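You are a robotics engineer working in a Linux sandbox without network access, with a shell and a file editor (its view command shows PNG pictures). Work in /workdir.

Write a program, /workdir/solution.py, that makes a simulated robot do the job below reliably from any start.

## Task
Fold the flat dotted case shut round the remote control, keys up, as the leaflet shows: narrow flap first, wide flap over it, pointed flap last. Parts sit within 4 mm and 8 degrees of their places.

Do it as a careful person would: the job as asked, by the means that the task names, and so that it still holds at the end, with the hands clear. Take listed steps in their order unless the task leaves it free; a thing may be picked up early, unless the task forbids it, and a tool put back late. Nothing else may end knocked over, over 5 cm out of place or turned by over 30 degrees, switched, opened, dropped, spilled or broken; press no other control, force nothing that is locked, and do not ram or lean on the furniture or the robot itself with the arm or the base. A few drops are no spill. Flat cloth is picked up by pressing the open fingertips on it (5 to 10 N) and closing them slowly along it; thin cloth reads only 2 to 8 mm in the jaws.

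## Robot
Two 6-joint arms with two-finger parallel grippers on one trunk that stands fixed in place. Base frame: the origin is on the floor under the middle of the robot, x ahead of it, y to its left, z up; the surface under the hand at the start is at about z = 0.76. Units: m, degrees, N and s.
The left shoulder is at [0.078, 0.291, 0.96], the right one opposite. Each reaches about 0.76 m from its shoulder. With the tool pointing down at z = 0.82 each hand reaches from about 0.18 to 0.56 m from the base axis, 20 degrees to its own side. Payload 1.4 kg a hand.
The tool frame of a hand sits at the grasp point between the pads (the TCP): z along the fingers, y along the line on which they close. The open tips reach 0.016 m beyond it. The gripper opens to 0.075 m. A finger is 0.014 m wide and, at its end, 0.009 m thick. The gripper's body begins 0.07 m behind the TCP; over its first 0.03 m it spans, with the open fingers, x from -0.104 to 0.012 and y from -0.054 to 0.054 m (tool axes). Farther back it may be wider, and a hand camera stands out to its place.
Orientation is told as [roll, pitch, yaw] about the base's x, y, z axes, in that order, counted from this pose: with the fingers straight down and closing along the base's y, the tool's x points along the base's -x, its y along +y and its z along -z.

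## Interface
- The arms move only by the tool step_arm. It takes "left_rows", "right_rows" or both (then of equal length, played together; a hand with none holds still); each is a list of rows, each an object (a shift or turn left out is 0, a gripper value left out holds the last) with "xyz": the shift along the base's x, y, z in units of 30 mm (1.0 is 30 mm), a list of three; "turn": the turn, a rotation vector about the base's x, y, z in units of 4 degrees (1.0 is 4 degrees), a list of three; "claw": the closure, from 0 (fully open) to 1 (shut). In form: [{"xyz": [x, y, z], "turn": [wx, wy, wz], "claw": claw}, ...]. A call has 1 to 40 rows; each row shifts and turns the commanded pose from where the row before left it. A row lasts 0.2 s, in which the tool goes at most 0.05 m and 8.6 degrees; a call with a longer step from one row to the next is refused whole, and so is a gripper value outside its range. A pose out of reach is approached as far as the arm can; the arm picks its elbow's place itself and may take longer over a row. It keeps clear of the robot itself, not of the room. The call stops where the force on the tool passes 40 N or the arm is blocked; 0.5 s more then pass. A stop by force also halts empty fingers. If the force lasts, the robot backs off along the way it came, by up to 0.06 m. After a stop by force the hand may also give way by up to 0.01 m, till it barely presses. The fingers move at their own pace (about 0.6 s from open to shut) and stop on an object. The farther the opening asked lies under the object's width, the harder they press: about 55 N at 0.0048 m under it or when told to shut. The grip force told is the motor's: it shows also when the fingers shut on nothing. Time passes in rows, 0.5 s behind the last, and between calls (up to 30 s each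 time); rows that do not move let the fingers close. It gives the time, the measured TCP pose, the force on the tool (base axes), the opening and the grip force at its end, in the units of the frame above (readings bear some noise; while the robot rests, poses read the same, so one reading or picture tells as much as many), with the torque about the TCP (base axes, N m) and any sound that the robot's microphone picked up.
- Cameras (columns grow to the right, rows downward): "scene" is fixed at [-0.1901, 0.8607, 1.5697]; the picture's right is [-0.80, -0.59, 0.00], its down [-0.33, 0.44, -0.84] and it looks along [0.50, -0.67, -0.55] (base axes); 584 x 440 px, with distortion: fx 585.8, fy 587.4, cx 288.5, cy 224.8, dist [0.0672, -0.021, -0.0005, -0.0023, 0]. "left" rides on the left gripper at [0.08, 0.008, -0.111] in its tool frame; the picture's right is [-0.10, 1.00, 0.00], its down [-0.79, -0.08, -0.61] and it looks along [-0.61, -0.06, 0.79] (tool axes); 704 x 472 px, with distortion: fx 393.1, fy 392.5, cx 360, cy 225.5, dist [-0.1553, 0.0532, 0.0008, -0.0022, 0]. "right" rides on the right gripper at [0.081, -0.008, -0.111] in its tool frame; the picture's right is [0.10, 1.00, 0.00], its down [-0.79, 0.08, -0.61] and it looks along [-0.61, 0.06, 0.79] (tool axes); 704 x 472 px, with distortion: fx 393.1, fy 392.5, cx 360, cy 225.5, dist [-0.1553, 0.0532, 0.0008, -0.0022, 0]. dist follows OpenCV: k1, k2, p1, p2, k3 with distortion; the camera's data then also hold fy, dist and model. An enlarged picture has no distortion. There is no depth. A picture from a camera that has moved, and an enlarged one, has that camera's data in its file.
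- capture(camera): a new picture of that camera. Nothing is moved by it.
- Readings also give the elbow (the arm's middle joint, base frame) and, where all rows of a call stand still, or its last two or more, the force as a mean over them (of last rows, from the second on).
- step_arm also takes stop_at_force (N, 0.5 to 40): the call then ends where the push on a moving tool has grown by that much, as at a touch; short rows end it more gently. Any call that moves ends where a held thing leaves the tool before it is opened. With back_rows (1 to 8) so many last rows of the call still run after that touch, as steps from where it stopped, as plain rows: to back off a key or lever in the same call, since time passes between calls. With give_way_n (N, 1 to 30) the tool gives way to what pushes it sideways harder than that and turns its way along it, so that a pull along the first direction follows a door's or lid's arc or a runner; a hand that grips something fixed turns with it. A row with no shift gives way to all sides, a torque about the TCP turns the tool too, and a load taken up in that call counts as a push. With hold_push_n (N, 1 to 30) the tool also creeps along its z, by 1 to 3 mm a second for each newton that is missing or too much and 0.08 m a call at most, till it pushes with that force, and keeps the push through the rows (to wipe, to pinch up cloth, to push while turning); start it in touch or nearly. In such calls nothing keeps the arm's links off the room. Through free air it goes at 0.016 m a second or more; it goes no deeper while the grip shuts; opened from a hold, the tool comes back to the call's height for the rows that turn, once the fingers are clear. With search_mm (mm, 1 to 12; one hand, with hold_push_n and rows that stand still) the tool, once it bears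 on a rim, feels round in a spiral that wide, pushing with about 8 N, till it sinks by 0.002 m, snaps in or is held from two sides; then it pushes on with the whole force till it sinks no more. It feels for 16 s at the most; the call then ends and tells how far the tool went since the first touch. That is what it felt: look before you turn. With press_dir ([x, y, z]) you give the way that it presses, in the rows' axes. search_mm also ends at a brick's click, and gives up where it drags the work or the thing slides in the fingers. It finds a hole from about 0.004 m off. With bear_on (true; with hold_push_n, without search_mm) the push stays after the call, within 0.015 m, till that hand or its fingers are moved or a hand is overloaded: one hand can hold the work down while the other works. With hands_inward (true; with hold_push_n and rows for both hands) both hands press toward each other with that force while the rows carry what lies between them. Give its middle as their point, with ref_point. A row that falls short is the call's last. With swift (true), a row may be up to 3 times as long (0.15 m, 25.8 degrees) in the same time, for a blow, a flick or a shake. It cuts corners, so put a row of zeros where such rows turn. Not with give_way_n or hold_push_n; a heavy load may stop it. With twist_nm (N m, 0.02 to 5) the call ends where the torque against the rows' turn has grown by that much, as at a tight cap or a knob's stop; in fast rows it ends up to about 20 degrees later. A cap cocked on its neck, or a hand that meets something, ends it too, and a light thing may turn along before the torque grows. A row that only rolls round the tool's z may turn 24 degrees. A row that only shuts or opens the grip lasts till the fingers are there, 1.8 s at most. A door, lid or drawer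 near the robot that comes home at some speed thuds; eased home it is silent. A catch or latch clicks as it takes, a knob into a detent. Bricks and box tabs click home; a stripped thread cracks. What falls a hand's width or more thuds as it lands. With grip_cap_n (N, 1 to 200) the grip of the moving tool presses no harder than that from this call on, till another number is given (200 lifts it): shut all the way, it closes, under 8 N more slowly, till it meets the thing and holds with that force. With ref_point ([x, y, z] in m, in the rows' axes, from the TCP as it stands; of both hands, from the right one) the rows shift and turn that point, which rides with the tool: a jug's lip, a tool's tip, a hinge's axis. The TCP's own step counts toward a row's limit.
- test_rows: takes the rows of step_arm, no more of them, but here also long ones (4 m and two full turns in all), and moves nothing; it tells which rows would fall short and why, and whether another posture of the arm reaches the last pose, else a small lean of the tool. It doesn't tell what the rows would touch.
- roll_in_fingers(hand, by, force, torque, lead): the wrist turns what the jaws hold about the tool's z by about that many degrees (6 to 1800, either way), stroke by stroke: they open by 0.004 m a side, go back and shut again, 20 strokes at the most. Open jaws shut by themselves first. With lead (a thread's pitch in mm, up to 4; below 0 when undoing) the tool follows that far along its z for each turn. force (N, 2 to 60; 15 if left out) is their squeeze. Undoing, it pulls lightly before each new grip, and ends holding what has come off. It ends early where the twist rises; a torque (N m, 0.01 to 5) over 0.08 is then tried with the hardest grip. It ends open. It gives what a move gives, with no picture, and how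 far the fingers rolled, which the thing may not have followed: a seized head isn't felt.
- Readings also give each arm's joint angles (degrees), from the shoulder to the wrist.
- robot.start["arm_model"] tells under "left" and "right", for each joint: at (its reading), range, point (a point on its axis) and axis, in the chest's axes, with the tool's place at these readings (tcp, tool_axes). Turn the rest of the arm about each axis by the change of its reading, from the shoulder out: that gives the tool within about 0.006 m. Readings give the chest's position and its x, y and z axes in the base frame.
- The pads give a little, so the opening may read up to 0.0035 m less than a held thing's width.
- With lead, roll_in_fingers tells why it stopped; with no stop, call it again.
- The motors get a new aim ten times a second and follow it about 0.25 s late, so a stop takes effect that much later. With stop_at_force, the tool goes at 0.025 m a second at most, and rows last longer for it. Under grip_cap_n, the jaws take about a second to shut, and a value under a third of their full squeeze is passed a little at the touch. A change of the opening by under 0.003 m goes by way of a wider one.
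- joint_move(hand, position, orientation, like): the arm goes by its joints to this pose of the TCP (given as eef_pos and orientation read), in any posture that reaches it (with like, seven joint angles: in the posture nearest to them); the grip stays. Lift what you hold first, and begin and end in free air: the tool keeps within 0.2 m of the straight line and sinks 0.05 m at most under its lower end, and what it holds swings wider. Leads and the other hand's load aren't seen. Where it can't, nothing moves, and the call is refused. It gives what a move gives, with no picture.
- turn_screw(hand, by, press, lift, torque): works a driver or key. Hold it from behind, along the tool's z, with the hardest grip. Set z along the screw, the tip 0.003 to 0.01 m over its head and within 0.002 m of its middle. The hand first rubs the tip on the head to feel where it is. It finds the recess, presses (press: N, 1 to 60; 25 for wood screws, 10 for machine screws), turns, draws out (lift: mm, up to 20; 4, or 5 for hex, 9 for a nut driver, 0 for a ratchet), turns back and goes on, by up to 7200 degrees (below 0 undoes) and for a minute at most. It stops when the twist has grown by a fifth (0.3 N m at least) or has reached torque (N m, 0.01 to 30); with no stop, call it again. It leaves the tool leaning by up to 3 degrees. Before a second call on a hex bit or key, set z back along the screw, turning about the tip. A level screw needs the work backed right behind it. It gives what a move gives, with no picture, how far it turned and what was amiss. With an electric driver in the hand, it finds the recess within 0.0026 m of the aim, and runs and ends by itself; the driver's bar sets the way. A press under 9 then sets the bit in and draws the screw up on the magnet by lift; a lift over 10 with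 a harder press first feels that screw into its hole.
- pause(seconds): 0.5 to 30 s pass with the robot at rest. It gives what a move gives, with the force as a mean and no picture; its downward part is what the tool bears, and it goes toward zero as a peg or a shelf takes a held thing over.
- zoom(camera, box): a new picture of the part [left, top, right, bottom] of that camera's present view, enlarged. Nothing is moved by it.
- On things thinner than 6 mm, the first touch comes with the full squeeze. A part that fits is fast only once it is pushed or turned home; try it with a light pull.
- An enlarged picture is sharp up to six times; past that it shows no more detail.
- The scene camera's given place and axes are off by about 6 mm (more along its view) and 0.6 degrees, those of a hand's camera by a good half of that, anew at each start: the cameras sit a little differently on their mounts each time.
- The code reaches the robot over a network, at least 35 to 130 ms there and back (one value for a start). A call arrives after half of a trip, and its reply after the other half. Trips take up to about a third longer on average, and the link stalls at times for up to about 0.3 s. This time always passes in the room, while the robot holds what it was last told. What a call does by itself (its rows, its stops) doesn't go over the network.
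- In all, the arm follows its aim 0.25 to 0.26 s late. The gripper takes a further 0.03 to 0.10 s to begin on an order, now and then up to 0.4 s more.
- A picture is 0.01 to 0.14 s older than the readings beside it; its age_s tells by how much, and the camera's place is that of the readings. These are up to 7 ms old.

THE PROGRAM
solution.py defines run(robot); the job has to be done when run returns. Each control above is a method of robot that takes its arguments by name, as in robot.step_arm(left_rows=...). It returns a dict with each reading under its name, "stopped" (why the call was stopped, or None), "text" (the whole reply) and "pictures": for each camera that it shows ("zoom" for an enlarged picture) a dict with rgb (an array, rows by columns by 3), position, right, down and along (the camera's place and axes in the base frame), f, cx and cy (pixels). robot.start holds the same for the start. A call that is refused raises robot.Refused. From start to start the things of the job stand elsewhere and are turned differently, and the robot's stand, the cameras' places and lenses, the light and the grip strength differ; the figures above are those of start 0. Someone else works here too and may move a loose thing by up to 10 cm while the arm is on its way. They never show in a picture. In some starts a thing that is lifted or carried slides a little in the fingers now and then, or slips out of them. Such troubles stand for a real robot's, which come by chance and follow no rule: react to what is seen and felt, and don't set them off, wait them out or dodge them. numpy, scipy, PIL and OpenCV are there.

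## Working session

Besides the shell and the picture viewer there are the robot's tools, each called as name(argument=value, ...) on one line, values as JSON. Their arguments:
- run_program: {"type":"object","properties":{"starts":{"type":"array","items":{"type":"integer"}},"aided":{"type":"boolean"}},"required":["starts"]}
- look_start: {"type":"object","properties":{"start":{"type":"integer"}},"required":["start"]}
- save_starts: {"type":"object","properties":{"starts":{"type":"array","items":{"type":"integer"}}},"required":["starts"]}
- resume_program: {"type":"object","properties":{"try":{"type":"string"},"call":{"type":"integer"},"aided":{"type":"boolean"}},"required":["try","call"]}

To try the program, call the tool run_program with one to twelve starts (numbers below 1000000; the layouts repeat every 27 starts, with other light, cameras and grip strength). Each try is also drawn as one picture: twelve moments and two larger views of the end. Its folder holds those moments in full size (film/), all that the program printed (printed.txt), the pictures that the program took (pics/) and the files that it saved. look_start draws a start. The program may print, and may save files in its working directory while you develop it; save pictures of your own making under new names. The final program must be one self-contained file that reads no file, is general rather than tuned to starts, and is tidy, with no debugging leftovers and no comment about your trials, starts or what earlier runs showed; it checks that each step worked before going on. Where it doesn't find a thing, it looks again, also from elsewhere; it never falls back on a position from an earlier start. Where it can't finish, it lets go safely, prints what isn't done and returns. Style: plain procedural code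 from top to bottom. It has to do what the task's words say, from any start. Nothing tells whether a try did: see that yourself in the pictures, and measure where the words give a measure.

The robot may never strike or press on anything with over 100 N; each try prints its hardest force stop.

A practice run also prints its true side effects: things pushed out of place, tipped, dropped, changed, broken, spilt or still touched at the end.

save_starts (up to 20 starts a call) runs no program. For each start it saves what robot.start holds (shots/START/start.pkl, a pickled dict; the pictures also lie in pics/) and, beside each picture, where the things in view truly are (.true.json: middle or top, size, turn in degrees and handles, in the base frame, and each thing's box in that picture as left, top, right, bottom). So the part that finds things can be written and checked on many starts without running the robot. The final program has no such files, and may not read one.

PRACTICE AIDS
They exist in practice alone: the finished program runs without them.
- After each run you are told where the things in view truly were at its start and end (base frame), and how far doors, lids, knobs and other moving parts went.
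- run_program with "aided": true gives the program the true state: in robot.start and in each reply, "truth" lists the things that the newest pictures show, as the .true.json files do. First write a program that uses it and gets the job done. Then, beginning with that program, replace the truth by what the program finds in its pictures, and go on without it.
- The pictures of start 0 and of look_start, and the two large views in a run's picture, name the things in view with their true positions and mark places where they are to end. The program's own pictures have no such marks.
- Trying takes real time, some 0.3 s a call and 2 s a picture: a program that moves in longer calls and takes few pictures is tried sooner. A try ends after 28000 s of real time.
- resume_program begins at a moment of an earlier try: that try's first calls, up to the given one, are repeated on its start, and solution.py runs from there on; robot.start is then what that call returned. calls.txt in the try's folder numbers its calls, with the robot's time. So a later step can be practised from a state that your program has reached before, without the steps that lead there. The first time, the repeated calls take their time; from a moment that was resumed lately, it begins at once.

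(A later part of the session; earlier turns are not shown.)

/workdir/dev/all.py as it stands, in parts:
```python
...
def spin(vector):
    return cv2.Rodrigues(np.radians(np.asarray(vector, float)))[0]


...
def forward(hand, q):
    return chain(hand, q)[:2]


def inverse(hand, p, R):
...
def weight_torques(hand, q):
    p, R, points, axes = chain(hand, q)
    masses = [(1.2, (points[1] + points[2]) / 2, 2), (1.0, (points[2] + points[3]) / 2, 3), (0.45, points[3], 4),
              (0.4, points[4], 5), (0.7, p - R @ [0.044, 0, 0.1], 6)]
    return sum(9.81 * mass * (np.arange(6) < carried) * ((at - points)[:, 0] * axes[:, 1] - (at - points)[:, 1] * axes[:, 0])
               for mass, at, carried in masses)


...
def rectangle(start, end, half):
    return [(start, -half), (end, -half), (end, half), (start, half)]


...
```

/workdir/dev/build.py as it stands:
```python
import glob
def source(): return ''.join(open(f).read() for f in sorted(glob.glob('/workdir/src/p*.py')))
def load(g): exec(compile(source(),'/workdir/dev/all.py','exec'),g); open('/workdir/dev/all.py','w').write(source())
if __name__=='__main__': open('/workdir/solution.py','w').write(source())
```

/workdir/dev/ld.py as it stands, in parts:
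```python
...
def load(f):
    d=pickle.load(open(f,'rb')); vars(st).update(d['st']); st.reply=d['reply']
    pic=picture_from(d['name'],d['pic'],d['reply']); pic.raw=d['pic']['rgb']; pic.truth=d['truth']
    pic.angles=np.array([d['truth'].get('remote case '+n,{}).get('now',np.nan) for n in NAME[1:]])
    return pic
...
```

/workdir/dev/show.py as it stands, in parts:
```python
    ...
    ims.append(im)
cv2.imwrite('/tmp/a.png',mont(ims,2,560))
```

```bash
cd /workdir; dev/S 037; dev/C 037_start24 '> look_at_remote' | cut -c1-170 | head -30;  dev/C 037_start26 '> look_at_remote' '> push narrow' | grep -v '^ *~' | cut -c1-190
```

```text
037_start20 #328 1224s choos drag CR:1,-1,4,0 CR:1,1,4,0 pNF:7/68 cNF:48/60 pWF:-0/72 cWF:63/25 pWS:92/28 pNS:84/61 pNS:86/61 cWF:85/10 pNF:87/94 pWF:98/83 sq:89/94/92/88 pSE:26 pSE:56 pSE:90 pPF:7/67 cPF:59/41 pHE:91/41 pPF:91/90
   END T 89 94 92 89 90 91 90 c 400,61,762,131,t0 r 1,-1,4,0,t0 | E 90 93 93 88 90 91 88 c 395,58,130 r 0.9,0.5,3.2,-0.0
037_start22 #304 1179s choos drag drag [#59 ! stopped in row 15 (right hand): the held thing left the tool; the commanded pose is now the measured one] CR:30,-300,1,4 CR:-2,0,4,0 pNF:5/65 cNF:55/52 pWF:1/72 cWF:71/18 pWS:93/21 pNS:84/52 pNF:88/96 pWF:96/84 sq:89/94/92/88 pSE:25 pSE:64 pSE:91 pPF:8/63 cPF:51/58 pHE:90/58 pPF:91/89
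   END T 89 94 92 89 91 91 89 c 407,60,762,33,t0 r -3,1,4,0,t0 | E 88 95 88 89 89 90 90 c 393,61,33 r -2.3,-0.7,3.1,0.0
037_start23 #325 1243s ?r choos drag CR:-1,-1,4,0 pNF:12/65 cNF:42/67 pWF:1/69 cWF:62/27 pWS:93/36 pNS:87/67 cWF:80/17 pNF:87/92 pWF:82/91 pWF:83/94 sq:91/92/88/92 pSE:14 pSE:58 pSE:91 pPF:4/70 cPF:68/41 pHE:91/41 pPF:91/89
   END T 91 92 89 91 91 91 89 c 447,6,762,-131,t0 r -1,-1,4,-1,t0 | E 91 91 85 95 88 91 89 c 445,13,230 r -0.8,-0.5,3.2,-0.3
037_start24 #37 411s [PRINT Setback: no hand can reach to draw the remote nearer] rake choos drag [PRINT Setback: no hand can reach to draw the remote nearer] rake [PRINT Setback: no hand can reach to draw the remote nearer] [PRINT Not done: bring remote in reach, place case, lay remote, stand sides, shut narrow flap, shut wide flap, ] rake
   END T 12 14 8 14 10 12 14 c 373,-58,762,50,t0 r -165,-209,1,-72,t0 | E 12 14 8 13 13 13 13 c 374,-58,51 r 111.0,-168.0,0.2,167.1
037_start25 #354 1400s choos drag drag CR:3,-0,4,0 CR:6,1,4,0 CR:2,0,4,1 pNF:0/65 cNF:45/65 pWF:0/67 cWF:60/28 cWF:62/26 pWS:90/30 pNS:89/65 cWF:87/6 pNF:96/88 pWF:94/86 sq:99/84/92/89 pSE:15 pSE:64 pSE:91 pPF:0/67 cPF:54/56 pHE:89/56 pPF:90/91
   END T 100 84 92 89 91 90 91 c 441,-23,762,52,t0 r 2,1,4,0,t0 | E 94 89 93 88 90 88 90 c 431,-18,54 r 1.7,0.8,3.2,0.4
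037_start26 #396 2703s ?r rake ?r ?r ?r ?r [PRINT Setback: the plan to draw the remote nearer keeps changing] choos drag ?r rake ?r ?r ?r ?r ?r [PRINT Setback: the plan to draw the remote nearer keeps changing] rake choos ?c ?r ?c CR:230,87,1,-46 ?c ?r ?c ?r CR:-3,-9,18,-4,t10 ?r CR:-3,-9,18,-4,t10 CR:-3,0,18,2,t10 CR:-8,3,17,3,t9 CR:2,2,19,2,t10 CR:-2,3,18,3,t10 CR:-2,-2,18,0,t10 pNF:0/67 cNF:59/50 ?c ?c pWF:0/51 ?c ?c ?c ?c ?c ?c ?c ?c ?c [PRINT Setback: the plan to fold the wide flap keeps changing] pWF:0/51 pWF:0/70 ?c ?c ?c ?c ?c ?c [PRINT Setback: the plan to lead the wide flap keeps changing] cWF:0/70 ?c ?c ?c ?c ?c ?c [PRINT Setback: the plan to lead the wide flap keeps changing] [PRINT Not done: stand sides, shut narrow flap, shut wide flap, stand ends, shut pointed flap, check shut] cWF:0/70
   END T 59 50 0 70 13 94 105 c 357,156,762,-62,t0 r -4,-1,18,-1,t9 | E 59 50 1 69 12 91 38 c 359,167,300 r -1.9,0.1,3.2,0.6
/workdir/runs/037_start24
#21 t150 > look_at_remote
  #22 r 8 T 13 14 13 14 14 14 14 c 490,18,58 r -319,-125,1,-80 F [1. 0. 0.] w 75.0
#23 case r True 0.97 n90 mis 0.04 f2 E 13 14 13 13 13 14 14 c 489,21,59
#23 remote r True 0.82 n18  f7 E 13 14 13 13 13 14 14 c 489,21,59 r -39.7,-123.8,0.1,159.3
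#23 t161 > rake
PRINT Setback: no hand can reach to draw the remote nearer
#25 case r True 0.92 n190 mis 0.02 f2 E 13 14 14 14 13 14 13 c 488,23,59 r -41.3,-126.4,0.1,159.1
#25 t174 > choose_place
#25 t314 > drag [ 0.3641 -0.0593 51.8896]
#27 case r True 0.89 n85 mis 0.03 f1 E 13 14 14 13 14 14 13 c 488,23,59 r -41.3,-125.6,0.1,159.1
   plan pull the case: right ease 1.00 cost 0.00 q [ 34.  56.  69.  55.  90. -25.]
     miss(case axes) [-0.167   1.7632  0.255 ]
  #30 r 5 T 13 14 12 14 12 13 14 c 489,19,57 r -317,-132,1,-79 F [-1. -1.  2.] w 56.6
  #31 r 24 T 13 14 9 14 10 12 14 c 373,-58,763,50,t1 r -165,-209,1,-72 F [1. 0. 0.] w 56.6
     miss(case axes) [ 6.1883 -3.609   0.7554]
  #32 r 2 T 12 14 8 14 10 12 14 c 373,-58,50 r -165,-209,1,-72 F [ 1. -0. -1.] w 74.9
#35 case r True 0.84 n169 mis 0.02 f3 E 12 13 8 13 14 13 13 c 374,-58,51 r 111.4,-167.8,0.2,167.2
#35 t388 > rake
PRINT Setback: no hand can reach to draw the remote nearer
#37 case r True 0.88 n175 mis 0.01 f2 E 12 14 8 13 13 13 13 c 374,-58,51 r 111.0,-168.0,0.2,167.1
#37 t411 > rake
PRINT Setback: no hand can reach to draw the remote nearer
PRINT Not done: bring remote in reach, place case, lay remote, stand sides, shut narrow flap, shut wide flap, stand ends, shut pointed flap, check shut

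/workdir/runs/037_start26
#21 t145 > look_at_remote
  #22 r 11 T 14 14 14 14 14 14 14 c 419,127,-63 r 326,73,1,-28 F [0. 0. 0.] w 74.9
#23 case r True 0.72 n36 mis 0.04 f6 E 14 14 14 14 14 13 14 c 421,137,298
#23 remote r True 0.86 n36  f7 E 14 14 14 14 14 13 14 c 422,137,298 r 325.9,69.5,0.2,151.1
#23 t168 > rake
#25 case r None  mis 0.00 f1 E 14 14 14 14 14 13 14 c 422,137,298 r 325.9,69.5,0.2,151.1
#25 remote r False   f7 E 14 14 14 14 14 13 14 c 422,137,298 r 325.9,69.5,0.2,151.1
#25 t185 > look_at_remote
#27 case r None  mis 0.00 f1 E 14 14 14 14 14 13 14 c 422,137,298 r 325.9,69.5,0.2,151.1
#27 remote r True 0.82 n45  f1 E 14 14 14 14 14 13 14 c 423,138,298 r 325.8,70.3,0.1,151.4
#29 case r None  mis 0.00 f1 E 14 14 14 14 14 13 14 c 423,138,298 r 325.8,70.3,0.1,151.4
#29 remote r False   f7 E 14 14 14 14 14 13 14 c 423,138,298 r 325.8,70.3,0.1,151.4
#29 t200 > look_at_remote
#31 case r None  mis 0.00 f1 E 14 14 14 14 14 13 14 c 423,138,298 r 325.8,70.3,0.1,151.4
#31 remote r True 0.85 n47  f1 E 14 14 14 14 14 13 14 c 423,138,298 r 325.8,70.6,0.0,151.4
#33 case r None  mis 0.00 f1 E 14 14 14 14 14 13 14 c 423,138,298 r 325.8,70.6,0.0,151.4
#33 remote r False   f7 E 14 14 14 14 14 13 14 c 423,138,298 r 325.8,70.6,0.0,151.4
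#33 t217 > look_at_remote
#35 case r None  mis 0.00 f1 E 14 14 14 14 14 13 14 c 423,138,298 r 325.8,70.6,0.0,151.4
#35 remote r True 0.85 n47  f1 E 14 14 14 14 14 14 14 c 423,138,298 r 325.9,70.8,-0.0,151.4
#37 case r None  mis 0.00 f1 E 14 14 14 14 14 14 14 c 423,138,298 r 325.9,70.8,-0.0,151.4
#37 remote r False   f7 E 14 14 14 14 14 14 14 c 423,138,298 r 325.9,70.8,-0.0,151.4
#37 t247 > look_at_remote
#39 case r None  mis 0.00 f1 E 14 14 14 14 14 14 14 c 423,138,298 r 325.9,70.8,-0.0,151.4
#39 remote r True 0.98 n54  f1 E 14 14 14 14 14 14 14 c 423,138,298 r 325.9,70.9,-0.1,151.4
#41 case r None  mis 0.00 f1 E 14 14 14 14 14 14 14 c 423,138,298 r 325.9,70.9,-0.1,151.4
#41 remote r False   f7 E 14 14 14 14 14 14 14 c 423,138,298 r 325.9,70.9,-0.1,151.4
#41 t266 > look_at_remote
#43 case r None  mis 0.00 f1 E 14 14 14 14 14 14 14 c 423,138,298 r 325.9,70.9,-0.1,151.4
#43 remote r True 0.96 n53  f1 E 14 14 14 14 14 14 14 c 423,138,299 r 325.8,71.0,-0.1,151.4
#45 case r None  mis 0.00 f1 E 14 14 14 14 14 14 14 c 423,138,299 r 325.8,71.0,-0.1,151.4
#45 remote r True 1.00 n18  f7 E 14 14 14 14 14 14 14 c 423,138,298 r 327.8,69.7,0.0,151.1
PRINT Setback: the plan to draw the remote nearer keeps changing
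#48 case l True 0.96 n196 mis 0.01 f2 E 14 14 14 14 14 13 14 c 423,138,298 r 327.9,70.2,0.0,151.2
#48 t310 > choose_place
#48 t845 > drag [  0.3928  -0.0181 -57.    ]
#50 case l True 0.96 n99 mis 0.02 f2 E 14 14 14 14 14 13 14 c 423,138,298 r 328.4,69.8,0.1,151.1
   plan pull the case: left ease 1.00 cost 0.00 q [ 17.  32. 114.  34.  90. -44.]
     miss(case axes) [-1.3293  0.3317  0.1355]
  #54 l 5 T 14 14 13 14 13 14 14 c 419,127,-63 r 326,73,1,-28 F [-1. -0.  3.] w 56.2
  #55 l 27 T 13 14 12 14 13 13 14 c 386,-24,-59,t1 r 218,156,1,-32 F [-1.  1.  0.] w 56.2
     miss(case axes) [-1.5764  1.0772  0.8601]
  #56 l 2 T 13 14 10 14 13 13 14 c 386,-24,-59 r 218,156,1,-32 F [-0.  1.  0.] w 74.7
#59 case l True 0.95 n200 mis 0.01 f1 E 14 13 12 12 14 13 14 c 395,-15,303 r 219.7,150.9,0.0,146.8
#59 t897 > rake
#62 case r None  mis 0.04 f1 E 14 13 12 12 14 13 14 c 395,-15,303 r 219.7,150.9,0.0,146.8
#62 remote r False   f7 E 14 13 12 12 14 13 14 c 395,-15,303 r 219.7,150.9,0.0,146.8
#62 t912 > look_at_remote
#64 case r True 0.88 n52 mis 0.02 f1 E 14 13 12 12 14 13 14 c 394,-15,303 r 220.2,152.5,-0.0,146.9
#64 remote r True 0.93 n51  f1 E 14 13 12 12 14 13 14 c 393,-15,303 r 219.0,154.7,-0.1,147.1
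#66 case r None  mis 0.10 f1 E 14 13 12 12 14 13 14 c 393,-15,303 r 219.0,154.7,-0.1,147.1
#66 remote r False   f7 E 14 13 12 12 14 13 14 c 393,-15,303 r 219.0,154.7,-0.1,147.1
#66 t928 > look_at_remote
#68 case r True 0.93 n57 mis 0.02 f1 E 14 13 12 12 14 13 14 c 393,-15,303 r 219.0,154.7,-0.1,147.1
#68 remote r True 0.91 n50  f1 E 14 13 12 12 14 13 14 c 393,-15,303 r 218.9,154.9,-0.1,147.1
#70 case r None  mis 0.07 f1 E 14 13 12 12 14 13 14 c 393,-15,303 r 218.9,154.9,-0.1,147.1
#70 remote r False   f7 E 14 13 12 12 14 13 14 c 393,-15,303 r 218.9,154.9,-0.1,147.1
#70 t944 > look_at_remote
#72 case r True 0.95 n56 mis 0.02 f1 E 14 14 12 12 14 13 14 c 393,-15,303 r 218.9,154.9,-0.1,147.1
#72 remote r True 0.91 n50  f1 E 14 14 12 12 14 13 14 c 393,-15,303 r 219.0,155.0,-0.1,147.1
#74 case r None  mis 0.08 f1 E 14 14 12 12 14 13 14 c 393,-15,303 r 219.0,155.0,-0.1,147.1
#74 remote r False   f7 E 14 14 12 12 14 13 14 c 393,-15,303 r 219.0,155.0,-0.1,147.1
#74 t960 > look_at_remote
#76 case r True 0.95 n57 mis 0.02 f1 E 14 14 12 12 14 13 14 c 393,-15,303 r 219.0,155.0,-0.1,147.1
#76 remote r True 0.91 n50  f1 E 14 14 12 12 14 13 14 c 393,-15,303 r 219.0,155.0,-0.1,147.0
#78 case r None  mis 0.08 f1 E 14 14 12 12 14 13 14 c 393,-15,303 r 219.0,155.0,-0.1,147.0
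#78 remote r False   f7 E 14 14 12 12 14 13 14 c 393,-15,303 r 219.0,155.0,-0.1,147.0
#78 t977 > look_at_remote
#80 case r True 0.94 n58 mis 0.02 f2 E 14 14 12 12 14 13 14 c 393,-15,303 r 219.0,155.0,-0.2,147.0
#80 remote r True 0.89 n49  f1 E 14 14 12 12 14 13 14 c 393,-15,303 r 219.0,155.0,-0.2,147.0
#82 case r None  mis 0.09 f1 E 14 14 12 12 14 13 14 c 393,-15,303 r 219.0,155.0,-0.2,147.0
#82 remote r False   f7 E 14 14 12 12 14 13 14 c 393,-15,303 r 219.0,155.0,-0.2,147.0
#82 t996 > look_at_remote
#84 case r True 0.93 n57 mis 0.02 f1 E 14 14 12 12 14 13 14 c 393,-15,303 r 219.0,155.0,-0.2,147.0
#84 remote r True 0.89 n49  f1 E 14 14 12 12 14 13 14 c 393,-15,303 r 219.0,155.0,-0.2,147.0
PRINT Setback: the plan to draw the remote nearer keeps changing
#86 case r True 0.91 n165 mis 0.02 f2 E 12 13 12 13 14 13 14 c 391,-13,303 r 220.7,156.0,-0.2,147.1
#86 t1015 > rake
#90 case r None  mis 0.10 f1 E 12 13 12 13 14 13 14 c 391,-13,303 r 220.7,156.0,-0.2,147.1
#90 remote r True 1.00 n18  f7 E 12 13 12 12 14 13 14 c 391,-13,303 r 222.0,154.9,-0.1,146.8
   plan draw the remote nearer: right ease 1.00 cost 0.82 q [ 16.  55.  74.  22.  92. -86.]
  #93 r 27 T 13 14 10 14 13 13 14 c 386,-24,-59 r 230,87,-0,-46 F [2. 1. 2.] w 0.0
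     miss(case axes) [1.8992 8.5983 8.4903]
  #94 r 6 T 13 14 10 14 13 13 14 c 386,-24,-59 r 230,87,1,-46 F [ 1.  0. -1.] w 0.0
#94 t1045 > look_at_remote
#96 case r True 0.92 n24 mis 0.05 f4 E 14 13 12 13 14 13 14 c 392,-15,303 r 216.1,85.1,-0.1,146.8
#96 remote r True 0.94 n34  f7 E 14 13 12 12 14 13 14 c 392,-15,303 r 229.7,86.2,-0.1,133.3
#96 t1058 > choose_place
#96 t1062 > look_at_remote
#98 case r None  mis 0.08 f1 E 14 13 12 12 14 13 14 c 392,-15,303 r 229.7,86.2,-0.1,133.3
#98 remote r True 0.95 n36  f1 E 14 13 12 13 14 13 14 c 392,-16,303 r 229.9,85.9,-0.1,133.2
#98 t1075 > carry_remote
#100 case r False  mis 0.22 f6 E 14 13 12 13 14 13 14 c 392,-16,303 r 229.9,85.9,-0.1,133.2
#100 remote r False   f7 E 14 13 12 13 14 13 14 c 392,-16,303 r 229.9,85.9,-0.1,133.2
#102 case r False  mis 0.23 f6 E 14 13 12 13 14 13 14 c 392,-16,303 r 229.9,85.9,-0.1,133.2
#104 case r True 0.95 n237 mis 0.02 f1 E 13 14 11 13 14 13 15 c 392,-15,302 r 230.4,86.1,-0.1,133.4
#104 t1123 > look_at_remote
#106 case r True 0.96 n64 mis 0.02 f1 E 13 14 11 13 14 13 15 c 392,-15,302 r 230.6,85.9,-0.1,133.3
#106 remote r True 0.96 n49  f1 E 13 14 11 13 14 13 15 c 392,-15,302 r 230.5,85.7,-0.1,133.3
#108 case r True 0.86 n125 mis 0.02 f2 E 13 14 11 13 14 13 15 c 392,-15,302 r 230.6,85.7,-0.0,133.3
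#108 remote r True 0.89 n33  f1 E 13 14 11 13 14 13 15 c 392,-15,302 r 230.6,85.6,-0.1,133.3
   plan pick up the remote: right ease 0.58 cost 0.49 q [ 11.  69.  43.  58.  68. -63.]
  #115 r 5 T 13 14 10 14 13 13 14 c 386,-24,-59 r 232,89,1,-46 F [-2. -1.  3.] w 45.4
  #116 r 40 T 12 14 7 13 13 42 92 c 351,139,-74 r 187,-10,30,27,t1 F [-1. -1. -2.] w 45.4
  #117 r 4 T 12 14 4 13 13 43 92 c 353,154,-73 r 184,-31,29,15,t1 F [-0. -1. -1.] w 45.4
     miss(case axes) [ -0.5576 -12.3097 -18.3395]
  #118 r 5 T 12 14 4 13 13 29 91 c 355,155,-72 r 184,-37,2,14,t1 F [-1. -1.  0.] w 45.4
  #120 r 7 T 12 14 1 13 13 29 91 c 361,157,-68 r 181,-42,5,10,t1 F [-2. -1. -0.] w 45.4
  #124 r 2 T 12 14 1 13 13 29 91 c 361,157,-68 r 181,-42,1,9 F [ 0. -0.  0.] w 58.5
#125 t1191 > look_at_remote
#127 case r False  mis 0.77 f8 E 13 14 11 13 14 13 15 c 392,-15,302 r -0.0,0.0,2.9,0.0
#127 remote r False   f7 E 13 14 11 13 14 13 15 c 392,-15,302 r -0.0,0.0,2.9,0.0
#130 case l False  mis 0.65 f8 E 13 14 11 13 14 13 15 c 392,-15,302 r -0.0,0.0,2.9,0.0
#130 remote l False   f7 E 13 14 11 13 14 13 15 c 392,-15,302 r -0.0,0.0,2.9,0.0
#133 case r True 0.76 n121 mis 0.15 f8 E 12 13 2 13 14 29 49 c 363,167,293
#133 remote r True 0.91 n48  f7 E 12 13 2 13 14 29 49 c 362,166,293 r 181.0,-42.0,-0.1,9.6
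#133 t1270 > carry_remote
#139 case l None  mis 0.82 f1 E 12 13 2 13 14 29 49 c 362,166,293 r 181.0,-42.0,-0.1,9.6
#139 remote l True 1.00 n39  f1 E 12 13 2 13 14 29 49 c 362,167,293 r 182.3,-38.7,0.1,9.6
   plan pick up the remote: left ease 1.00 cost 0.23 q [ 43.  50.  78.  40.  87. -14.]
  #143 l 28 T 12 13 -0 13 13 62 105 c 367,162,-64 r -1,-9,46,-4,t1 F [ 0. -1. -2.] w 45.1
     miss(case axes) [-1.9277 -0.6686 -2.798 ]
  #144 l 6 T 11 13 -0 12 13 88 105 c 368,161,-64 r -2,-9,23,-4,t7 F [0. 2. 2.] w 45.1
  #146 l 6 T 11 13 0 12 13 91 105 c 368,161,-64 r -3,-9,18,-4,t10 F [-1.  1.  8.] w 45.1
  #149 l 2 T 11 13 0 12 13 91 105 c 368,161,-64 r -3,-9,18,-3,t10 F [-2.  1. 15.] w 45.1
  #151 l 2 T 11 13 0 12 13 92 105 c 368,161,-64 r -3,-9,18,-3,t10 F [-3.  2. 16.] w 45.1
  #152 l 2 T -0 13 0 12 13 92 105 c 368,161,-64 r -3,-9,18,-4,t10 F [0. 0. 3.] w 58.6
#153 t1331 > look_at_remote
#155 case l True 0.81 n121 mis 0.03 f6 E -1 14 2 9 14 88 49 c 367,170,297 r 0.5,-5.6,2.9,-4.2
#155 remote l True 0.74 n26  f7 E -1 15 2 9 14 88 49 c 368,170,297 r -1.3,-11.7,3.0,-6.9
#155 t1349 > carry_remote
#157 case l True 0.81 n87 mis 0.02 f3 E -2 15 0 12 14 89 49 c 368,170,297 r -1.4,-11.6,3.0,-6.9
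#157 remote l False   f7 E -2 15 0 12 14 89 49 c 368,170,297 r -1.4,-11.6,3.0,-6.9
#157 t1369 > look_at_remote
#159 case l True 0.84 n131 mis 0.03 f1 E -2 15 -0 13 14 89 49 c 368,170,297 r -1.3,-11.7,3.0,-6.9
#159 remote l True 0.74 n40  f7 E -2 15 -0 13 14 89 49 c 368,170,297 r -1.7,-8.7,3.0,-4.9
#161 case l True 0.76 n84 mis 0.03 f2 E -2 15 -0 13 14 89 49 c 368,170,297 r -1.6,-8.7,3.0,-4.8
#161 remote l True 0.64 n29  f7 E -2 15 -0 13 14 89 49 c 368,170,298 r -0.6,-10.1,4.2,-6.2
   plan pick up the remote: left ease 1.00 cost 0.02 q [ 29.  33. 110.  37.  90. -40.]
  #168 l 5 T 0 13 -0 12 13 92 105 c 368,161,-64 r -4,-10,18,-4,t10 F [ 1. -0. -1.] w 45.4
  #169 l 9 T 0 13 -0 12 13 92 105 c 368,161,-64 r -7,-5,60,2,t9 F [-0.  1. -0.] w 45.4
     miss(case axes) [-4.3707 -2.9622 -2.0533]
  #170 l 6 T 0 13 -0 12 13 92 105 c 368,161,-64 r -8,-6,29,2,t9 F [-1.  0. -1.] w 45.4
  #172 l 7 T 0 13 -0 12 13 92 105 c 368,161,-64 r 3,4,22,3,t9 F [-0.  0. -1.] w 45.4
  #173 l 2 T 0 13 -0 12 13 92 105 c 368,161,-64 r 4,5,21,3,t9 F [ 1. -0. -0.] w 45.4
  #174 l 2 T 0 13 0 12 13 93 105 c 368,161,-64 r 0,3,19,3,t10 F [ 1. -1.  1.] w 45.4
  #177 l 2 T 0 12 0 12 13 93 105 c 368,161,-64 r 0,3,19,3,t10 F [ 1. -1.  0.] w 45.4
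  #178 l 2 T 0 12 0 12 13 94 105 c 368,161,-64 r 0,3,18,2,t10 F [ 0. -0.  1.] w 57.6
#179 t1430 > look_at_remote
#181 case l True 0.80 n121 mis 0.02 f3 E -1 16 -0 13 14 89 49 c 370,172,298 r 0.8,-0.9,3.0,-0.2
#181 remote l True 0.69 n38  f7 E -1 16 -0 13 14 89 49 c 370,172,298 r 2.3,4.5,3.0,2.9
#181 t1438 > carry_remote
#183 case l True 0.62 n68 mis 0.02 f5 E -1 15 -0 13 14 89 49 c 369,172,298 r 2.6,5.1,3.0,2.9
#183 remote l True 0.66 n29  f7 E -1 15 -1 13 14 89 49 c 369,172,298 r 4.1,4.1,5.1,2.7
   plan pick up the remote: left ease 1.00 cost 0.01 q [ 26.  35. 105.  40.  90. -33.]
  #188 l 5 T 0 12 0 12 13 93 105 c 368,161,-64 r -0,4,18,3,t10 F [-0.  1. -0.] w 45.6
  #189 l 8 T 0 12 0 12 13 93 105 c 368,161,-64 r -9,-0,55,0,t10 F [ 1. -0. -1.] w 45.6
     miss(case axes) [-3.3579 -0.8544 -4.3637]
  #190 l 6 T 0 12 0 12 13 93 105 c 368,161,-64 r -9,-2,28,0,t10 F [ 0. -1. -1.] w 45.6
  #192 l 5 T 0 12 0 12 13 93 105 c 368,161,-64 r -3,0,20,2,t10 F [-1.  0. -0.] w 45.6
  #193 l 2 T 0 12 0 12 13 93 105 c 368,161,-64 r -2,1,20,2,t10 F [-1.  0. -2.] w 45.6
  #194 l 2 T 0 12 0 12 13 93 105 c 368,161,-64 r -1,2,19,2,t11 F [ 0.  1. -0.] w 45.6
  #195 l 2 T 0 12 0 12 13 93 105 c 368,161,-64 r -3,1,19,2,t10 F [ 0. -0. -1.] w 45.6
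  #196 l 2 T 0 12 0 12 13 93 105 c 368,161,-64 r -3,0,19,2,t10 F [-1. -0. -1.] w 45.6
  #197 l 2 T 0 12 0 12 13 93 105 c 368,161,-64 r -3,0,18,2,t10 F [ 0. -0.  1.] w 58.4
#198 t1511 > look_at_remote
#200 case l True 0.88 n157 mis 0.02 f2 E -1 14 0 13 14 90 49 c 370,173,298 r -0.1,-0.7,3.0,-0.1
#200 remote l True 0.70 n38  f7 E -1 15 0 13 14 90 49 c 370,173,298 r -1.5,1.5,3.2,2.3
#200 t1521 > carry_remote
#202 case l True 0.72 n87 mis 0.01 f1 E -2 15 -0 13 14 90 49 c 370,172,298 r -1.5,2.0,3.2,2.4
#202 remote l True 0.64 n29  f7 E -2 15 -0 13 14 90 49 c 370,172,298 r 0.4,-1.5,3.7,-0.5
   plan pick up the remote: left ease 1.00 cost 0.01 q [ 27.  34. 107.  38.  90. -36.]
  #209 l 5 T 0 12 0 12 13 94 105 c 368,161,-64 r -4,-2,18,2,t9 F [ 0.  0. -0.] w 45.7
  #210 l 6 T 0 12 0 12 13 94 105 c 368,161,-64 r -4,-2,62,2,t9 F [-0.  1. -1.] w 45.7
     miss(case axes) [-1.4339 -0.7276 -1.0142]
  #211 l 6 T 0 12 0 12 13 94 105 c 368,161,-64 r -5,-4,33,2,t9 F [ 0. -0. -1.] w 45.7
  #213 l 7 T 0 12 0 12 13 94 105 c 368,161,-64 r -8,3,21,4,t10 F [-1.  1. -0.] w 45.7
  #214 l 2 T 0 12 0 12 13 94 105 c 368,161,-64 r -5,4,22,4,t10 F [-0. -0. -1.] w 45.7
  #215 l 2 T 0 12 0 12 13 94 105 c 368,161,-64 r -5,4,20,4,t10 F [ 1. -1. -1.] w 45.7
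  #216 l 2 T 0 12 0 12 13 94 105 c 368,161,-64 r -6,4,20,3,t10 F [-0. -0. -1.] w 45.7
  #217 l 2 T 0 12 -0 12 13 94 105 c 368,161,-64 r -8,3,18,3,t10 F [ 0. -1.  1.] w 45.7
  #218 l 2 T 0 12 0 12 13 94 105 c 368,161,-64 r -8,3,17,3,t9 F [ 1.  0. -1.] w 57.8
#219 t1585 > look_at_remote
#221 case l True 0.81 n147 mis 0.02 f2 E -2 15 -0 13 14 90 49 c 370,173,298 r 0.4,-0.6,3.0,-0.1
#221 remote l True 0.64 n32  f7 E -2 15 -0 13 14 90 49 c 370,173,298 r -10.3,3.3,4.0,3.6
#221 t1595 > carry_remote
#223 case l True 0.73 n90 mis 0.02 f2 E -1 14 -0 13 14 90 50 c 369,173,298 r -10.2,4.0,4.0,3.7
#223 remote l True 0.67 n30  f7 E -1 14 -0 13 14 90 50 c 369,173,298 r -7.4,3.3,5.0,3.6
   plan pick up the remote: left ease 1.00 cost 0.01 q [ 25.  34. 108.  38.  90. -34.]
  #227 l 5 T 0 12 0 12 13 94 105 c 368,161,-64 r -7,2,17,4,t9 F [ 1. -1. -0.] w 45.5
  #228 l 8 T 0 12 0 12 13 94 105 c 368,161,-64 r -2,-1,62,0,t9 F [-0. -0. -1.] w 45.5
     miss(case axes) [-1.5103 -0.8049  0.4339]
  #229 l 6 T 0 12 0 12 13 94 105 c 368,161,-64 r -2,-2,31,0,t9 F [-0. -0. -0.] w 45.5
  #231 l 6 T 0 12 0 12 13 93 105 c 368,161,-64 r 1,-0,21,2,t8 F [-0.  1.  2.] w 45.5
  #232 l 2 T 0 12 0 11 13 90 105 c 368,161,-64 r 3,2,20,2,t9 F [ 0. -1. -0.] w 45.5
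  #233 l 2 T 0 12 0 11 13 90 105 c 368,161,-64 r 3,2,19,2,t10 F [ 1. -0.  1.] w 45.5
  #237 l 2 T 0 12 0 11 13 91 105 c 368,161,-64 r 2,2,19,2,t10 F [-0.  0. -1.] w 58.3
#238 t1655 > look_at_remote
#240 case l True 0.84 n152 mis 0.03 f3 E -1 14 0 13 14 91 51 c 371,174,298 r -0.1,-0.7,3.0,-0.2
#240 remote l True 0.76 n41  f7 E -1 14 -0 13 14 91 51 c 371,174,298 r 5.1,0.6,3.7,0.3
#240 t1666 > carry_remote
#242 case l True 0.70 n81 mis 0.03 f2 E -1 14 -1 13 14 91 51 c 370,173,298 r 5.0,1.0,3.7,0.4
#242 remote l True 0.65 n28  f7 E -1 14 -1 13 14 91 51 c 370,174,298 r 5.7,0.0,4.9,-0.4
   plan pick up the remote: left ease 1.00 cost 0.01 q [ 27.  35. 106.  39.  90. -35.]
  #246 l 5 T 0 12 -0 11 13 90 105 c 368,161,-64 r 2,0,19,2,t10 F [-0.  1.  0.] w 45.8
  #247 l 8 T 0 12 -0 11 13 90 105 c 368,161,-64 r -4,-3,60,2,t10 F [ 1. -1. -1.] w 45.8
     miss(case axes) [-0.813  -1.4403 -1.7038]
  #248 l 6 T 0 12 -0 11 13 90 105 c 368,161,-64 r -4,-2,29,2,t10 F [-1.  0. -0.] w 45.8
  #250 l 6 T 0 12 -0 11 13 90 105 c 368,161,-64 r -1,2,20,3,t9 F [-1.  0. -0.] w 45.8
  #251 l 2 T 0 12 -0 11 13 90 105 c 368,161,-64 r -1,3,20,3,t10 F [ 1. -0. -2.] w 45.8
  #252 l 2 T 0 12 -0 11 13 90 105 c 368,161,-64 r -0,4,20,3,t10 F [ 1. -1. -2.] w 45.8
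  #253 l 2 T 0 12 -0 11 13 90 105 c 368,161,-64 r -2,3,18,3,t10 F [-0. -0. -1.] w 45.8
#255 t1722 > look_at_remote
#257 case l True 0.83 n157 mis 0.03 f3 E -1 14 1 13 14 91 51 c 372,175,298 r 0.1,-0.2,3.1,-0.0
#257 remote l True 0.70 n37  f7 E -1 14 1 13 14 91 51 c 372,175,298 r 0.3,4.0,3.4,3.4
#257 t1733 > carry_remote
#259 case l True 0.69 n68 mis 0.02 f5 E -1 13 0 13 14 91 51 c 371,174,298 r 0.5,4.5,3.4,3.5
#259 remote l True 0.64 n28  f7 E -1 13 0 13 14 91 51 c 371,175,298 r 1.8,3.8,4.9,3.3
   plan pick up the remote: left ease 1.00 cost 0.01 q [ 26.  35. 105.  39.  90. -33.]
  #262 l 5 T 0 12 0 11 13 90 105 c 368,161,-64 r -2,3,18,3,t10 F [0. 0. 0.] w 45.5
  #263 l 8 T -0 12 0 11 13 90 105 c 368,161,-64 r -6,-1,57,0,t9 F [ 1. -1. -2.] w 45.5
     miss(case axes) [-2.4939 -1.5088 -3.6591]
  #264 l 6 T -0 12 0 11 13 90 105 c 368,161,-64 r -6,-3,31,0,t9 F [-0.  1. -1.] w 45.5
  #266 l 5 T -0 12 0 11 13 90 105 c 368,161,-64 r -4,-2,20,0,t9 F [-1. -0. -1.] w 45.5
  #267 l 2 T -0 12 0 11 13 90 105 c 368,161,-64 r 0,0,20,-1,t10 F [ 1. -1. -0.] w 45.5
  #268 l 2 T -0 12 0 11 13 90 105 c 368,161,-64 r -0,-1,19,-1,t10 F [ 1. -2. -1.] w 45.5
  #269 l 2 T -0 12 0 11 13 91 105 c 368,161,-64 r -2,-1,19,-1,t10 F [ 0. -0.  1.] w 45.5
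  #270 l 2 T 0 12 0 11 13 91 105 c 368,161,-64 r -2,-1,18,0,t10 F [0. 0. 0.] w 45.5
  #271 l 2 T 0 12 0 11 13 92 105 c 368,161,-64 r -2,-2,18,0,t10 F [ 0. -0. -1.] w 45.5
#273 t1805 > look_at_remote
#275 case l True 0.90 n159 mis 0.02 f2 E -1 14 1 12 15 90 50 c 371,175,298 r 0.0,-0.9,3.1,-0.2
#275 remote l True 0.74 n39  f7 E -1 14 1 12 15 90 50 c 371,175,298 r -0.1,-0.3,3.1,0.0
#275 t1815 > push narrow flap 74 0.012
```

View /workdir/runs/037_start26/film.png

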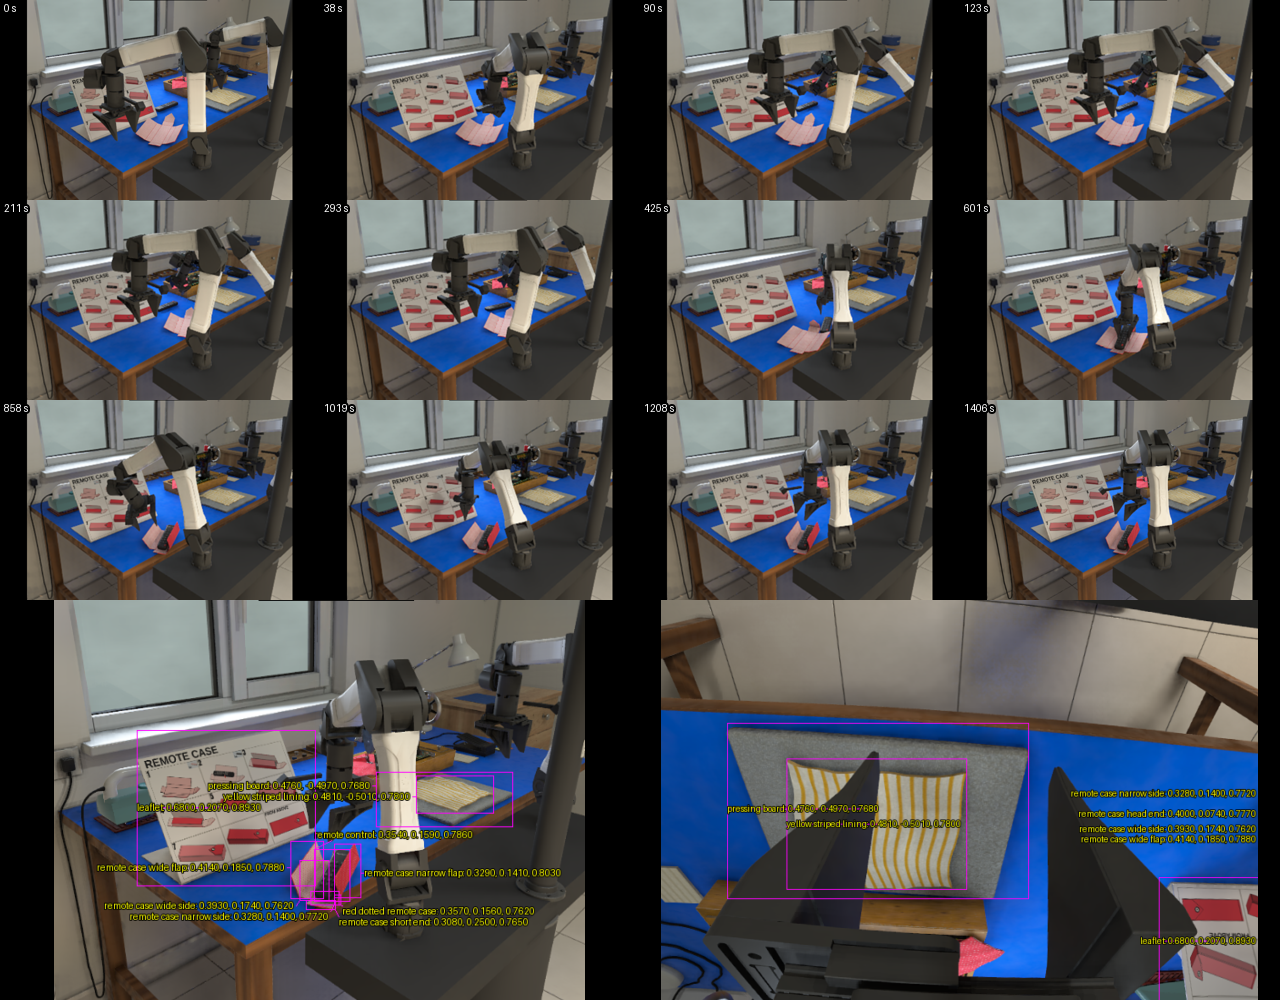

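```bash
cd /workdir; cat > dev/cmd.py <<'E'
import sys; sys.path.insert(0,'/workdir/dev')
from ld import *
np.set_printoptions(precision=2,suppress=True,linewidth=200)
def series(d,hand):
    D=pickle.load(open(d+'/moves.pkl','rb')); p,R=forward(hand,D['start'][hand]); q0=D['start'][hand]; out=[]
    for m in D['moves']:
        if m['hand']!=hand: continue
        path=[inverse(hand,p,R)]
        for r in m['rows']:
            p=p+np.array(r.get('xyz',[0,0,0]))*0.03; R=spin(np.array(r.get('turn',[0,0,0]))*4)@R; path.append(inverse(hand,p,R))
        if 'is now the measured' in m['text']: p,R=forward(hand,m['q'])
        m=dict(m,cmd=inverse(hand,p,R),path=path,q0=q0,raw=(p,R)); q0=m['q']; out.append(m)
    return out
if __name__=='__main__':
    for m in series(sys.argv[1],sys.argv[2]):
        if int(sys.argv[3])<=m['n']<=int(sys.argv[4]):
            print(m['n'],m['by'][-3][:6],len(m['rows']),'c-q',m['cmd']-m['q'] if m['cmd'] is not None else None,'dq',(m['q']-m['q0']).round(0),'bel',((m['belief'][0]-m['raw'][0])*1000).round(0))
E
python3 dev/cmd.py runs/037_start26 right 0 125 | cut -c1-150 | tail -45
```

```text
44 swing 5 c-q [-0.09  0.47 -0.08 -0.5  -0.31 -0.19] dq [ -5.   7.   3. -14.  -2.  -5.] bel [0. 0. 0.]
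46 swing 16 c-q [-0.26  0.03 -0.13  0.38  0.05  0.07] dq [-37. -59.  35.  55.  -3.  64.] bel [0. 0. 0.]
61 swing 16 c-q [ 0.05  0.58 -0.63 -0.16  0.19 -0.24] dq [ 37.  58. -35. -55.   3. -64.] bel [0. 0. 0.]
63 swing 5 c-q [ 0.23 -1.46  0.53  0.32  0.22  0.41] dq [ 4. -6. -3. 15.  2.  5.] bel [0. 0. 0.]
65 swing 5 c-q [-0.1   0.65  0.4  -0.68 -0.18 -0.25] dq [ -4.   5.   4. -14.  -2.  -5.] bel [ 4.  1. -2.]
67 swing 5 c-q [ 0.22 -0.97 -0.01  0.17  0.48  0.08] dq [ 4. -5. -4. 14.  2.  5.] bel [0. 0. 2.]
69 swing 5 c-q [-0.12  0.59  0.55 -0.48 -0.29 -0.26] dq [ -4.   6.   2. -15.  -1.  -5.] bel [0. 0. 2.]
71 swing 5 c-q [ 0.25 -1.03  0.1   0.43  0.2   0.59] dq [ 4. -6. -2. 14.  2.  5.] bel [0. 0. 2.]
73 swing 5 c-q [-0.14  0.37  0.49 -0.73 -0.31 -0.33] dq [ -4.   7.   2. -14.  -2.  -5.] bel [0. 0. 2.]
75 swing 5 c-q [ 0.09 -1.02 -0.43  0.69  0.31  0.31] dq [ 5. -7. -2. 14.  2.  5.] bel [0. 0. 2.]
77 swing 4 c-q [-0.05  0.41  0.42 -0.48 -0.14 -0.22] dq [ -5.   7.   2. -14.  -2.  -5.] bel [0. 0. 2.]
79 swing 5 c-q [ 0.17 -1.15 -0.22  0.43  0.15  0.05] dq [ 5. -7. -2. 14.  2.  5.] bel [0. 0. 2.]
81 swing 5 c-q [-0.1   0.75 -0.24  0.32 -0.36 -0.26] dq [ -5.   6.   3. -15.  -2.  -5.] bel [0. 0. 2.]
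83 swing 5 c-q [ 0.05 -0.9  -0.67  0.88  0.29  0.22] dq [ 5. -6. -3. 15.  2.  5.] bel [0. 0. 2.]
85 swing 8 c-q [ 0.09 -1.21  0.95  0.22 -0.29  0.22] dq [  8. -17.  19.  16. -23.  10.] bel [0. 0. 2.]
87 swing 3 c-q [-0.13 -1.18  1.03  0.22 -0.27 -0.03] dq [  0. -10.   3.   7.  -0.   0.] bel [0. 0. 2.]
88 swing 10 c-q [-0.07  0.37 -0.05 -0.62  0.23 -0.12] dq [-13.  23. -17. -30.  21. -16.] bel [0. 0. 2.]
89 swing 3 c-q [ 0.05  0.34 -0.18 -1.03  0.24 -0.  ] dq [ 0. 10. -3. -7. -0.  0.] bel [0. 0. 2.]
91 glide 8 c-q [-0.17  0.43  0.71 -0.5   0.   -0.26] dq [-0.  2.  2. -5.  0. -0.] bel [0. 0. 2.]
92 nudge 2 c-q [-0.17 -0.12  0.48 -0.06 -0.04 -0.13] dq [-0. -0.  0. -0. -0. -0.] bel [0. 0. 2.]
93 glide 27 c-q [-0.27 -0.45  0.86  0.81 -0.31 -0.19] dq [ -3. -17.  34. -20.  -2.  -3.] bel [0. 0. 2.]
94 glide 6 c-q [-0.17 -0.77 -0.57  0.64 -0.25 -0.08] dq [-0. -6. -2. 10. -0. -0.] bel [0. 0. 2.]
95 swing 5 c-q [ 0.16 -0.95 -0.34  0.43  0.12  0.19] dq [  6.  -2. -11.  19.   3.   7.] bel [0. 0. 2.]
97 swing 2 c-q [-0.16  0.35  0.1  -0.07 -0.32 -0.21] dq [-2.  1. -2.  1. -1. -2.] bel [0. 0. 2.]
99 swing 12 c-q [-0.19 -3.3   5.32 -3.87 -0.44  0.3 ] dq [ -6.  41. -69.  44. -24.  21.] bel [0. 0. 2.]
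101 swing 12 c-q [ 0.11 -0.89 -0.46 -0.26  0.17 -0.41] dq [ 17. -45.  66. -21.   2.  -8.] bel [-6. -1. -7.]
103 swing 13 c-q [ 0.26 -0.86  0.6  -0.07  0.05  0.12] dq [ 13. -23.  22. -12.  20.  71.] bel [-5. -0. -3.]
105 swing 9 c-q [-0.22  0.58 -0.14 -0.31 -0.44 -0.5 ] dq [-27.  34. -34.   2.  -3.  -7.] bel [-1.  4.  2.]
107 swing 9 c-q [-0.28  0.34  1.82 -0.62 -0.37 -0.67] dq [ -2.  29. -48.  26. -19. -56.] bel [-1.  4.  2.]
109 glide 12 c-q [-0.11  1.1   1.72 -1.48 -0.08 -0.19] dq [ -0.   3.  10. -11.  -0.  -0.] bel [ 2.  4. 13.]
110 nudge 2 c-q [-0.02  0.9   1.98 -1.23 -0.26  0.03] dq [ 0.  0. -0.  0. -0. -0.] bel [ 8.  5. 19.]
111 nudge 2 c-q [ 0.04  0.52  2.99 -1.71 -0.37  0.28] dq [ 0.  1. -1.  1. -0. -0.] bel [ 8.  5. 19.]
112 nudge 2 c-q [-0.01  0.92  2.48 -1.04 -0.4   0.01] dq [ 0.  0. -0.  0. -0.  0.] bel [ 8.  5. 19.]
113 nudge 2 c-q [ 0.01  1.18  1.97 -0.6  -0.36 -0.07] dq [-0. -0.  0. -0. -0. -0.] bel [ 8.  5. 19.]
114 nudge 2 c-q [ 0.01  0.97  2.16 -0.4  -0.37 -0.17] dq [ 0.  0. -0.  0.  0.  0.] bel [ 8.  5. 19.]
115 carry_ 5 c-q [-0.    0.02  3.98 -1.09 -0.45  0.02] dq [ 0.  1. -2.  1.  0. -0.] bel [ 8.  5. 19.]
116 glide 40 c-q [ 0.2   0.08  0.16 -0.58  0.19  0.46] dq [ 31. -30.  49. -10.  44. 151.] bel [-9. 20. 19.]
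117 glide 4 c-q [ 0.23  0.18 -0.22  0.01 -0.37  0.6 ] dq [ 3.  2. -3.  7. -0. 15.] bel [ 8.  5. 19.]
118 glide 5 c-q [ 0.24  0.42 -0.34 -0.14  0.38  0.48] dq [-0.  3.  2. -5. -0.  0.] bel [ 8.  5. 19.]
120 glide 7 c-q [ 0.02 -0.09  0.2  -0.19  0.31  0.12] dq [-1.  2. -5.  3.  0. -1.] bel [-3. -0.  1.]
121 nudge 2 c-q [ 0.19 -0.14  0.3  -0.09  0.14  0.65] dq [ 0. -0.  0. -0.  0. -0.] bel [-3. -0.  1.]
122 nudge 2 c-q [ 0.25 -0.21  0.41 -0.13  0.03  0.38] dq [ 0.  0.  0.  0. -0.  0.] bel [-3. -0.  1.]
123 nudge 2 c-q [ 0.28 -0.09  0.31  0.1  -0.07  0.51] dq [ 0. -0.  0. -0.  0.  0.] bel [-3. -0.  1.]
124 carry_ 2 c-q [ 0.27 -0.13  0.37  0.07 -0.07  0.51] dq [ 0.  0. -0.  0. -0.  0.] bel [-3. -0.  1.]
125 glide 6 c-q [ 0.22 -1.25  0.25 -0.17 -0.08  0.01] dq [-0. -4. -5.  8. -0. -0.] bel [-3. -0.  1.]
```

```bash
cd /workdir; cat > dev/cmd2.py <<'E'
import sys; sys.path.insert(0,'/workdir/dev')
from cmd_ import *
import matplotlib; matplotlib.use('Agg'); import matplotlib.pyplot as plt
fig,ax=plt.subplots(4,4,figsize=(16,12))
for k,d in enumerate(sorted(glob.glob('/workdir/runs/037*'))):
  for hand in SIDE:
    S=[m for m in series(d,hand) if m['cmd'] is not None and m['by'][-3] in('swing','glide')]
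    e=np.array([m['cmd']-m['q'] for m in S]); q=np.array([m['q'] for m in S]); dq=np.array([m['q']-m['path'][max(0,len(m['path'])-4)] if m['path'][max(0,len(m['path'])-4)] is not None else 0*m['q'] for m in S]); dq=q-np.array([m['q0'] for m in S])
    tq=np.array([weight_torques(hand,a) for a in q])
    for j,jj in enumerate((0,1,2,3)):
        ok=abs(dq[:,jj])>2
        r=0 if hand=='left' else 2
        ax[r,j].scatter(q[ok,2],e[ok,jj],c=np.where(dq[ok,jj]>0,'r','b'),s=6); ax[r,j].set_title(f'{hand} j{jj} vs elbow'); ax[r,j].set_ylim(-3,3); ax[r,j].grid(True)
        ax[r+1,j].scatter(q[ok,1],e[ok,jj],c=np.where(dq[ok,jj]>0,'r','b'),s=6); ax[r+1,j].set_title(f'j{jj} vs shoulder'); ax[r+1,j].set_ylim(-3,3); ax[r+1,j].grid(True)
plt.tight_layout(); plt.savefig('/tmp/a.png',dpi=75)
E
mv dev/cmd.py dev/cmd_.py; python3 dev/cmd2.py 2>&1 | tail -3
```

```text
    import matplotlib; matplotlib.use('Agg'); import matplotlib.pyplot as plt
    ^^^^^^^^^^^^^^^^^
ModuleNotFoundError: No module named 'matplotlib'
```

View /tmp/a.png

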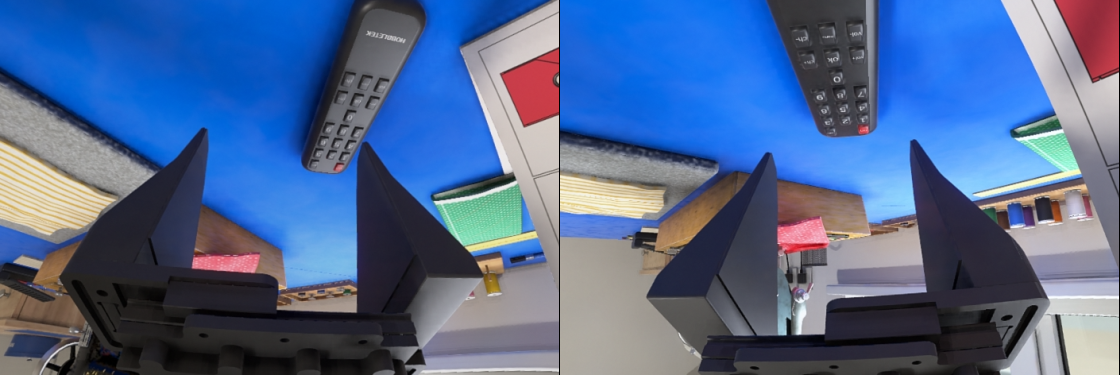

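```bash
cd /workdir; cat > dev/plot.py <<'E'
import cv2,numpy as np
def scatter(x,y,c,title,xl,yl,w=400,h=260):
    im=np.full((h,w,3),255,np.uint8); f=lambda a,b:(int((a-xl[0])/(xl[1]-xl[0])*w),int(h-(b-yl[0])/(yl[1]-yl[0])*h))
    for v in range(int(yl[0]),int(yl[1])+1): cv2.line(im,f(xl[0],v),f(xl[1],v),(0,0,0) if v==0 else (210,210,210))
    for v in range(-200,200,20): cv2.line(im,f(v,yl[0]),f(v,yl[1]),(225,225,225)); cv2.putText(im,str(v),(f(v,0)[0],h-3),0,0.35,(0,0,0))
    for a,b,k in zip(x,y,c): cv2.circle(im,f(a,np.clip(b,*yl)),2,(0,0,255) if k else (255,0,0),-1)
    cv2.putText(im,title,(5,14),0,0.5,(0,0,0)); cv2.rectangle(im,(0,0),(w-1,h-1),(0,0,0)); return im
E
cat > dev/cmd2.py <<'E'
import sys; sys.path.insert(0,'/workdir/dev')
from cmd_ import *
from plot import scatter
rows=[]
for hand in SIDE:
    S=[m for d in sorted(glob.glob('/workdir/runs/037*')) for m in series(d,hand) if m['cmd'] is not None and m['by'][-3] in('swing',)]
    e=np.array([m['cmd']-m['q'] for m in S]); q=np.array([m['q'] for m in S]); dq=q-np.array([m['q0'] for m in S])
    for vs,xl in((2,(10,160)),(1,(-30,90))):
        r=[]
        for j in range(4):
            ok=abs(dq[:,j])>3; r.append(scatter(q[ok,vs],e[ok,j],dq[ok,j]>0,f'{hand} j{j} vs j{vs}',xl,(-3,3)))
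        rows.append(np.hstack(r))
cv2.imwrite('/tmp/a.png',np.vstack(rows))
E
python3 dev/cmd2.py 2>&1 | tail -3
```

```text
(no output)
```

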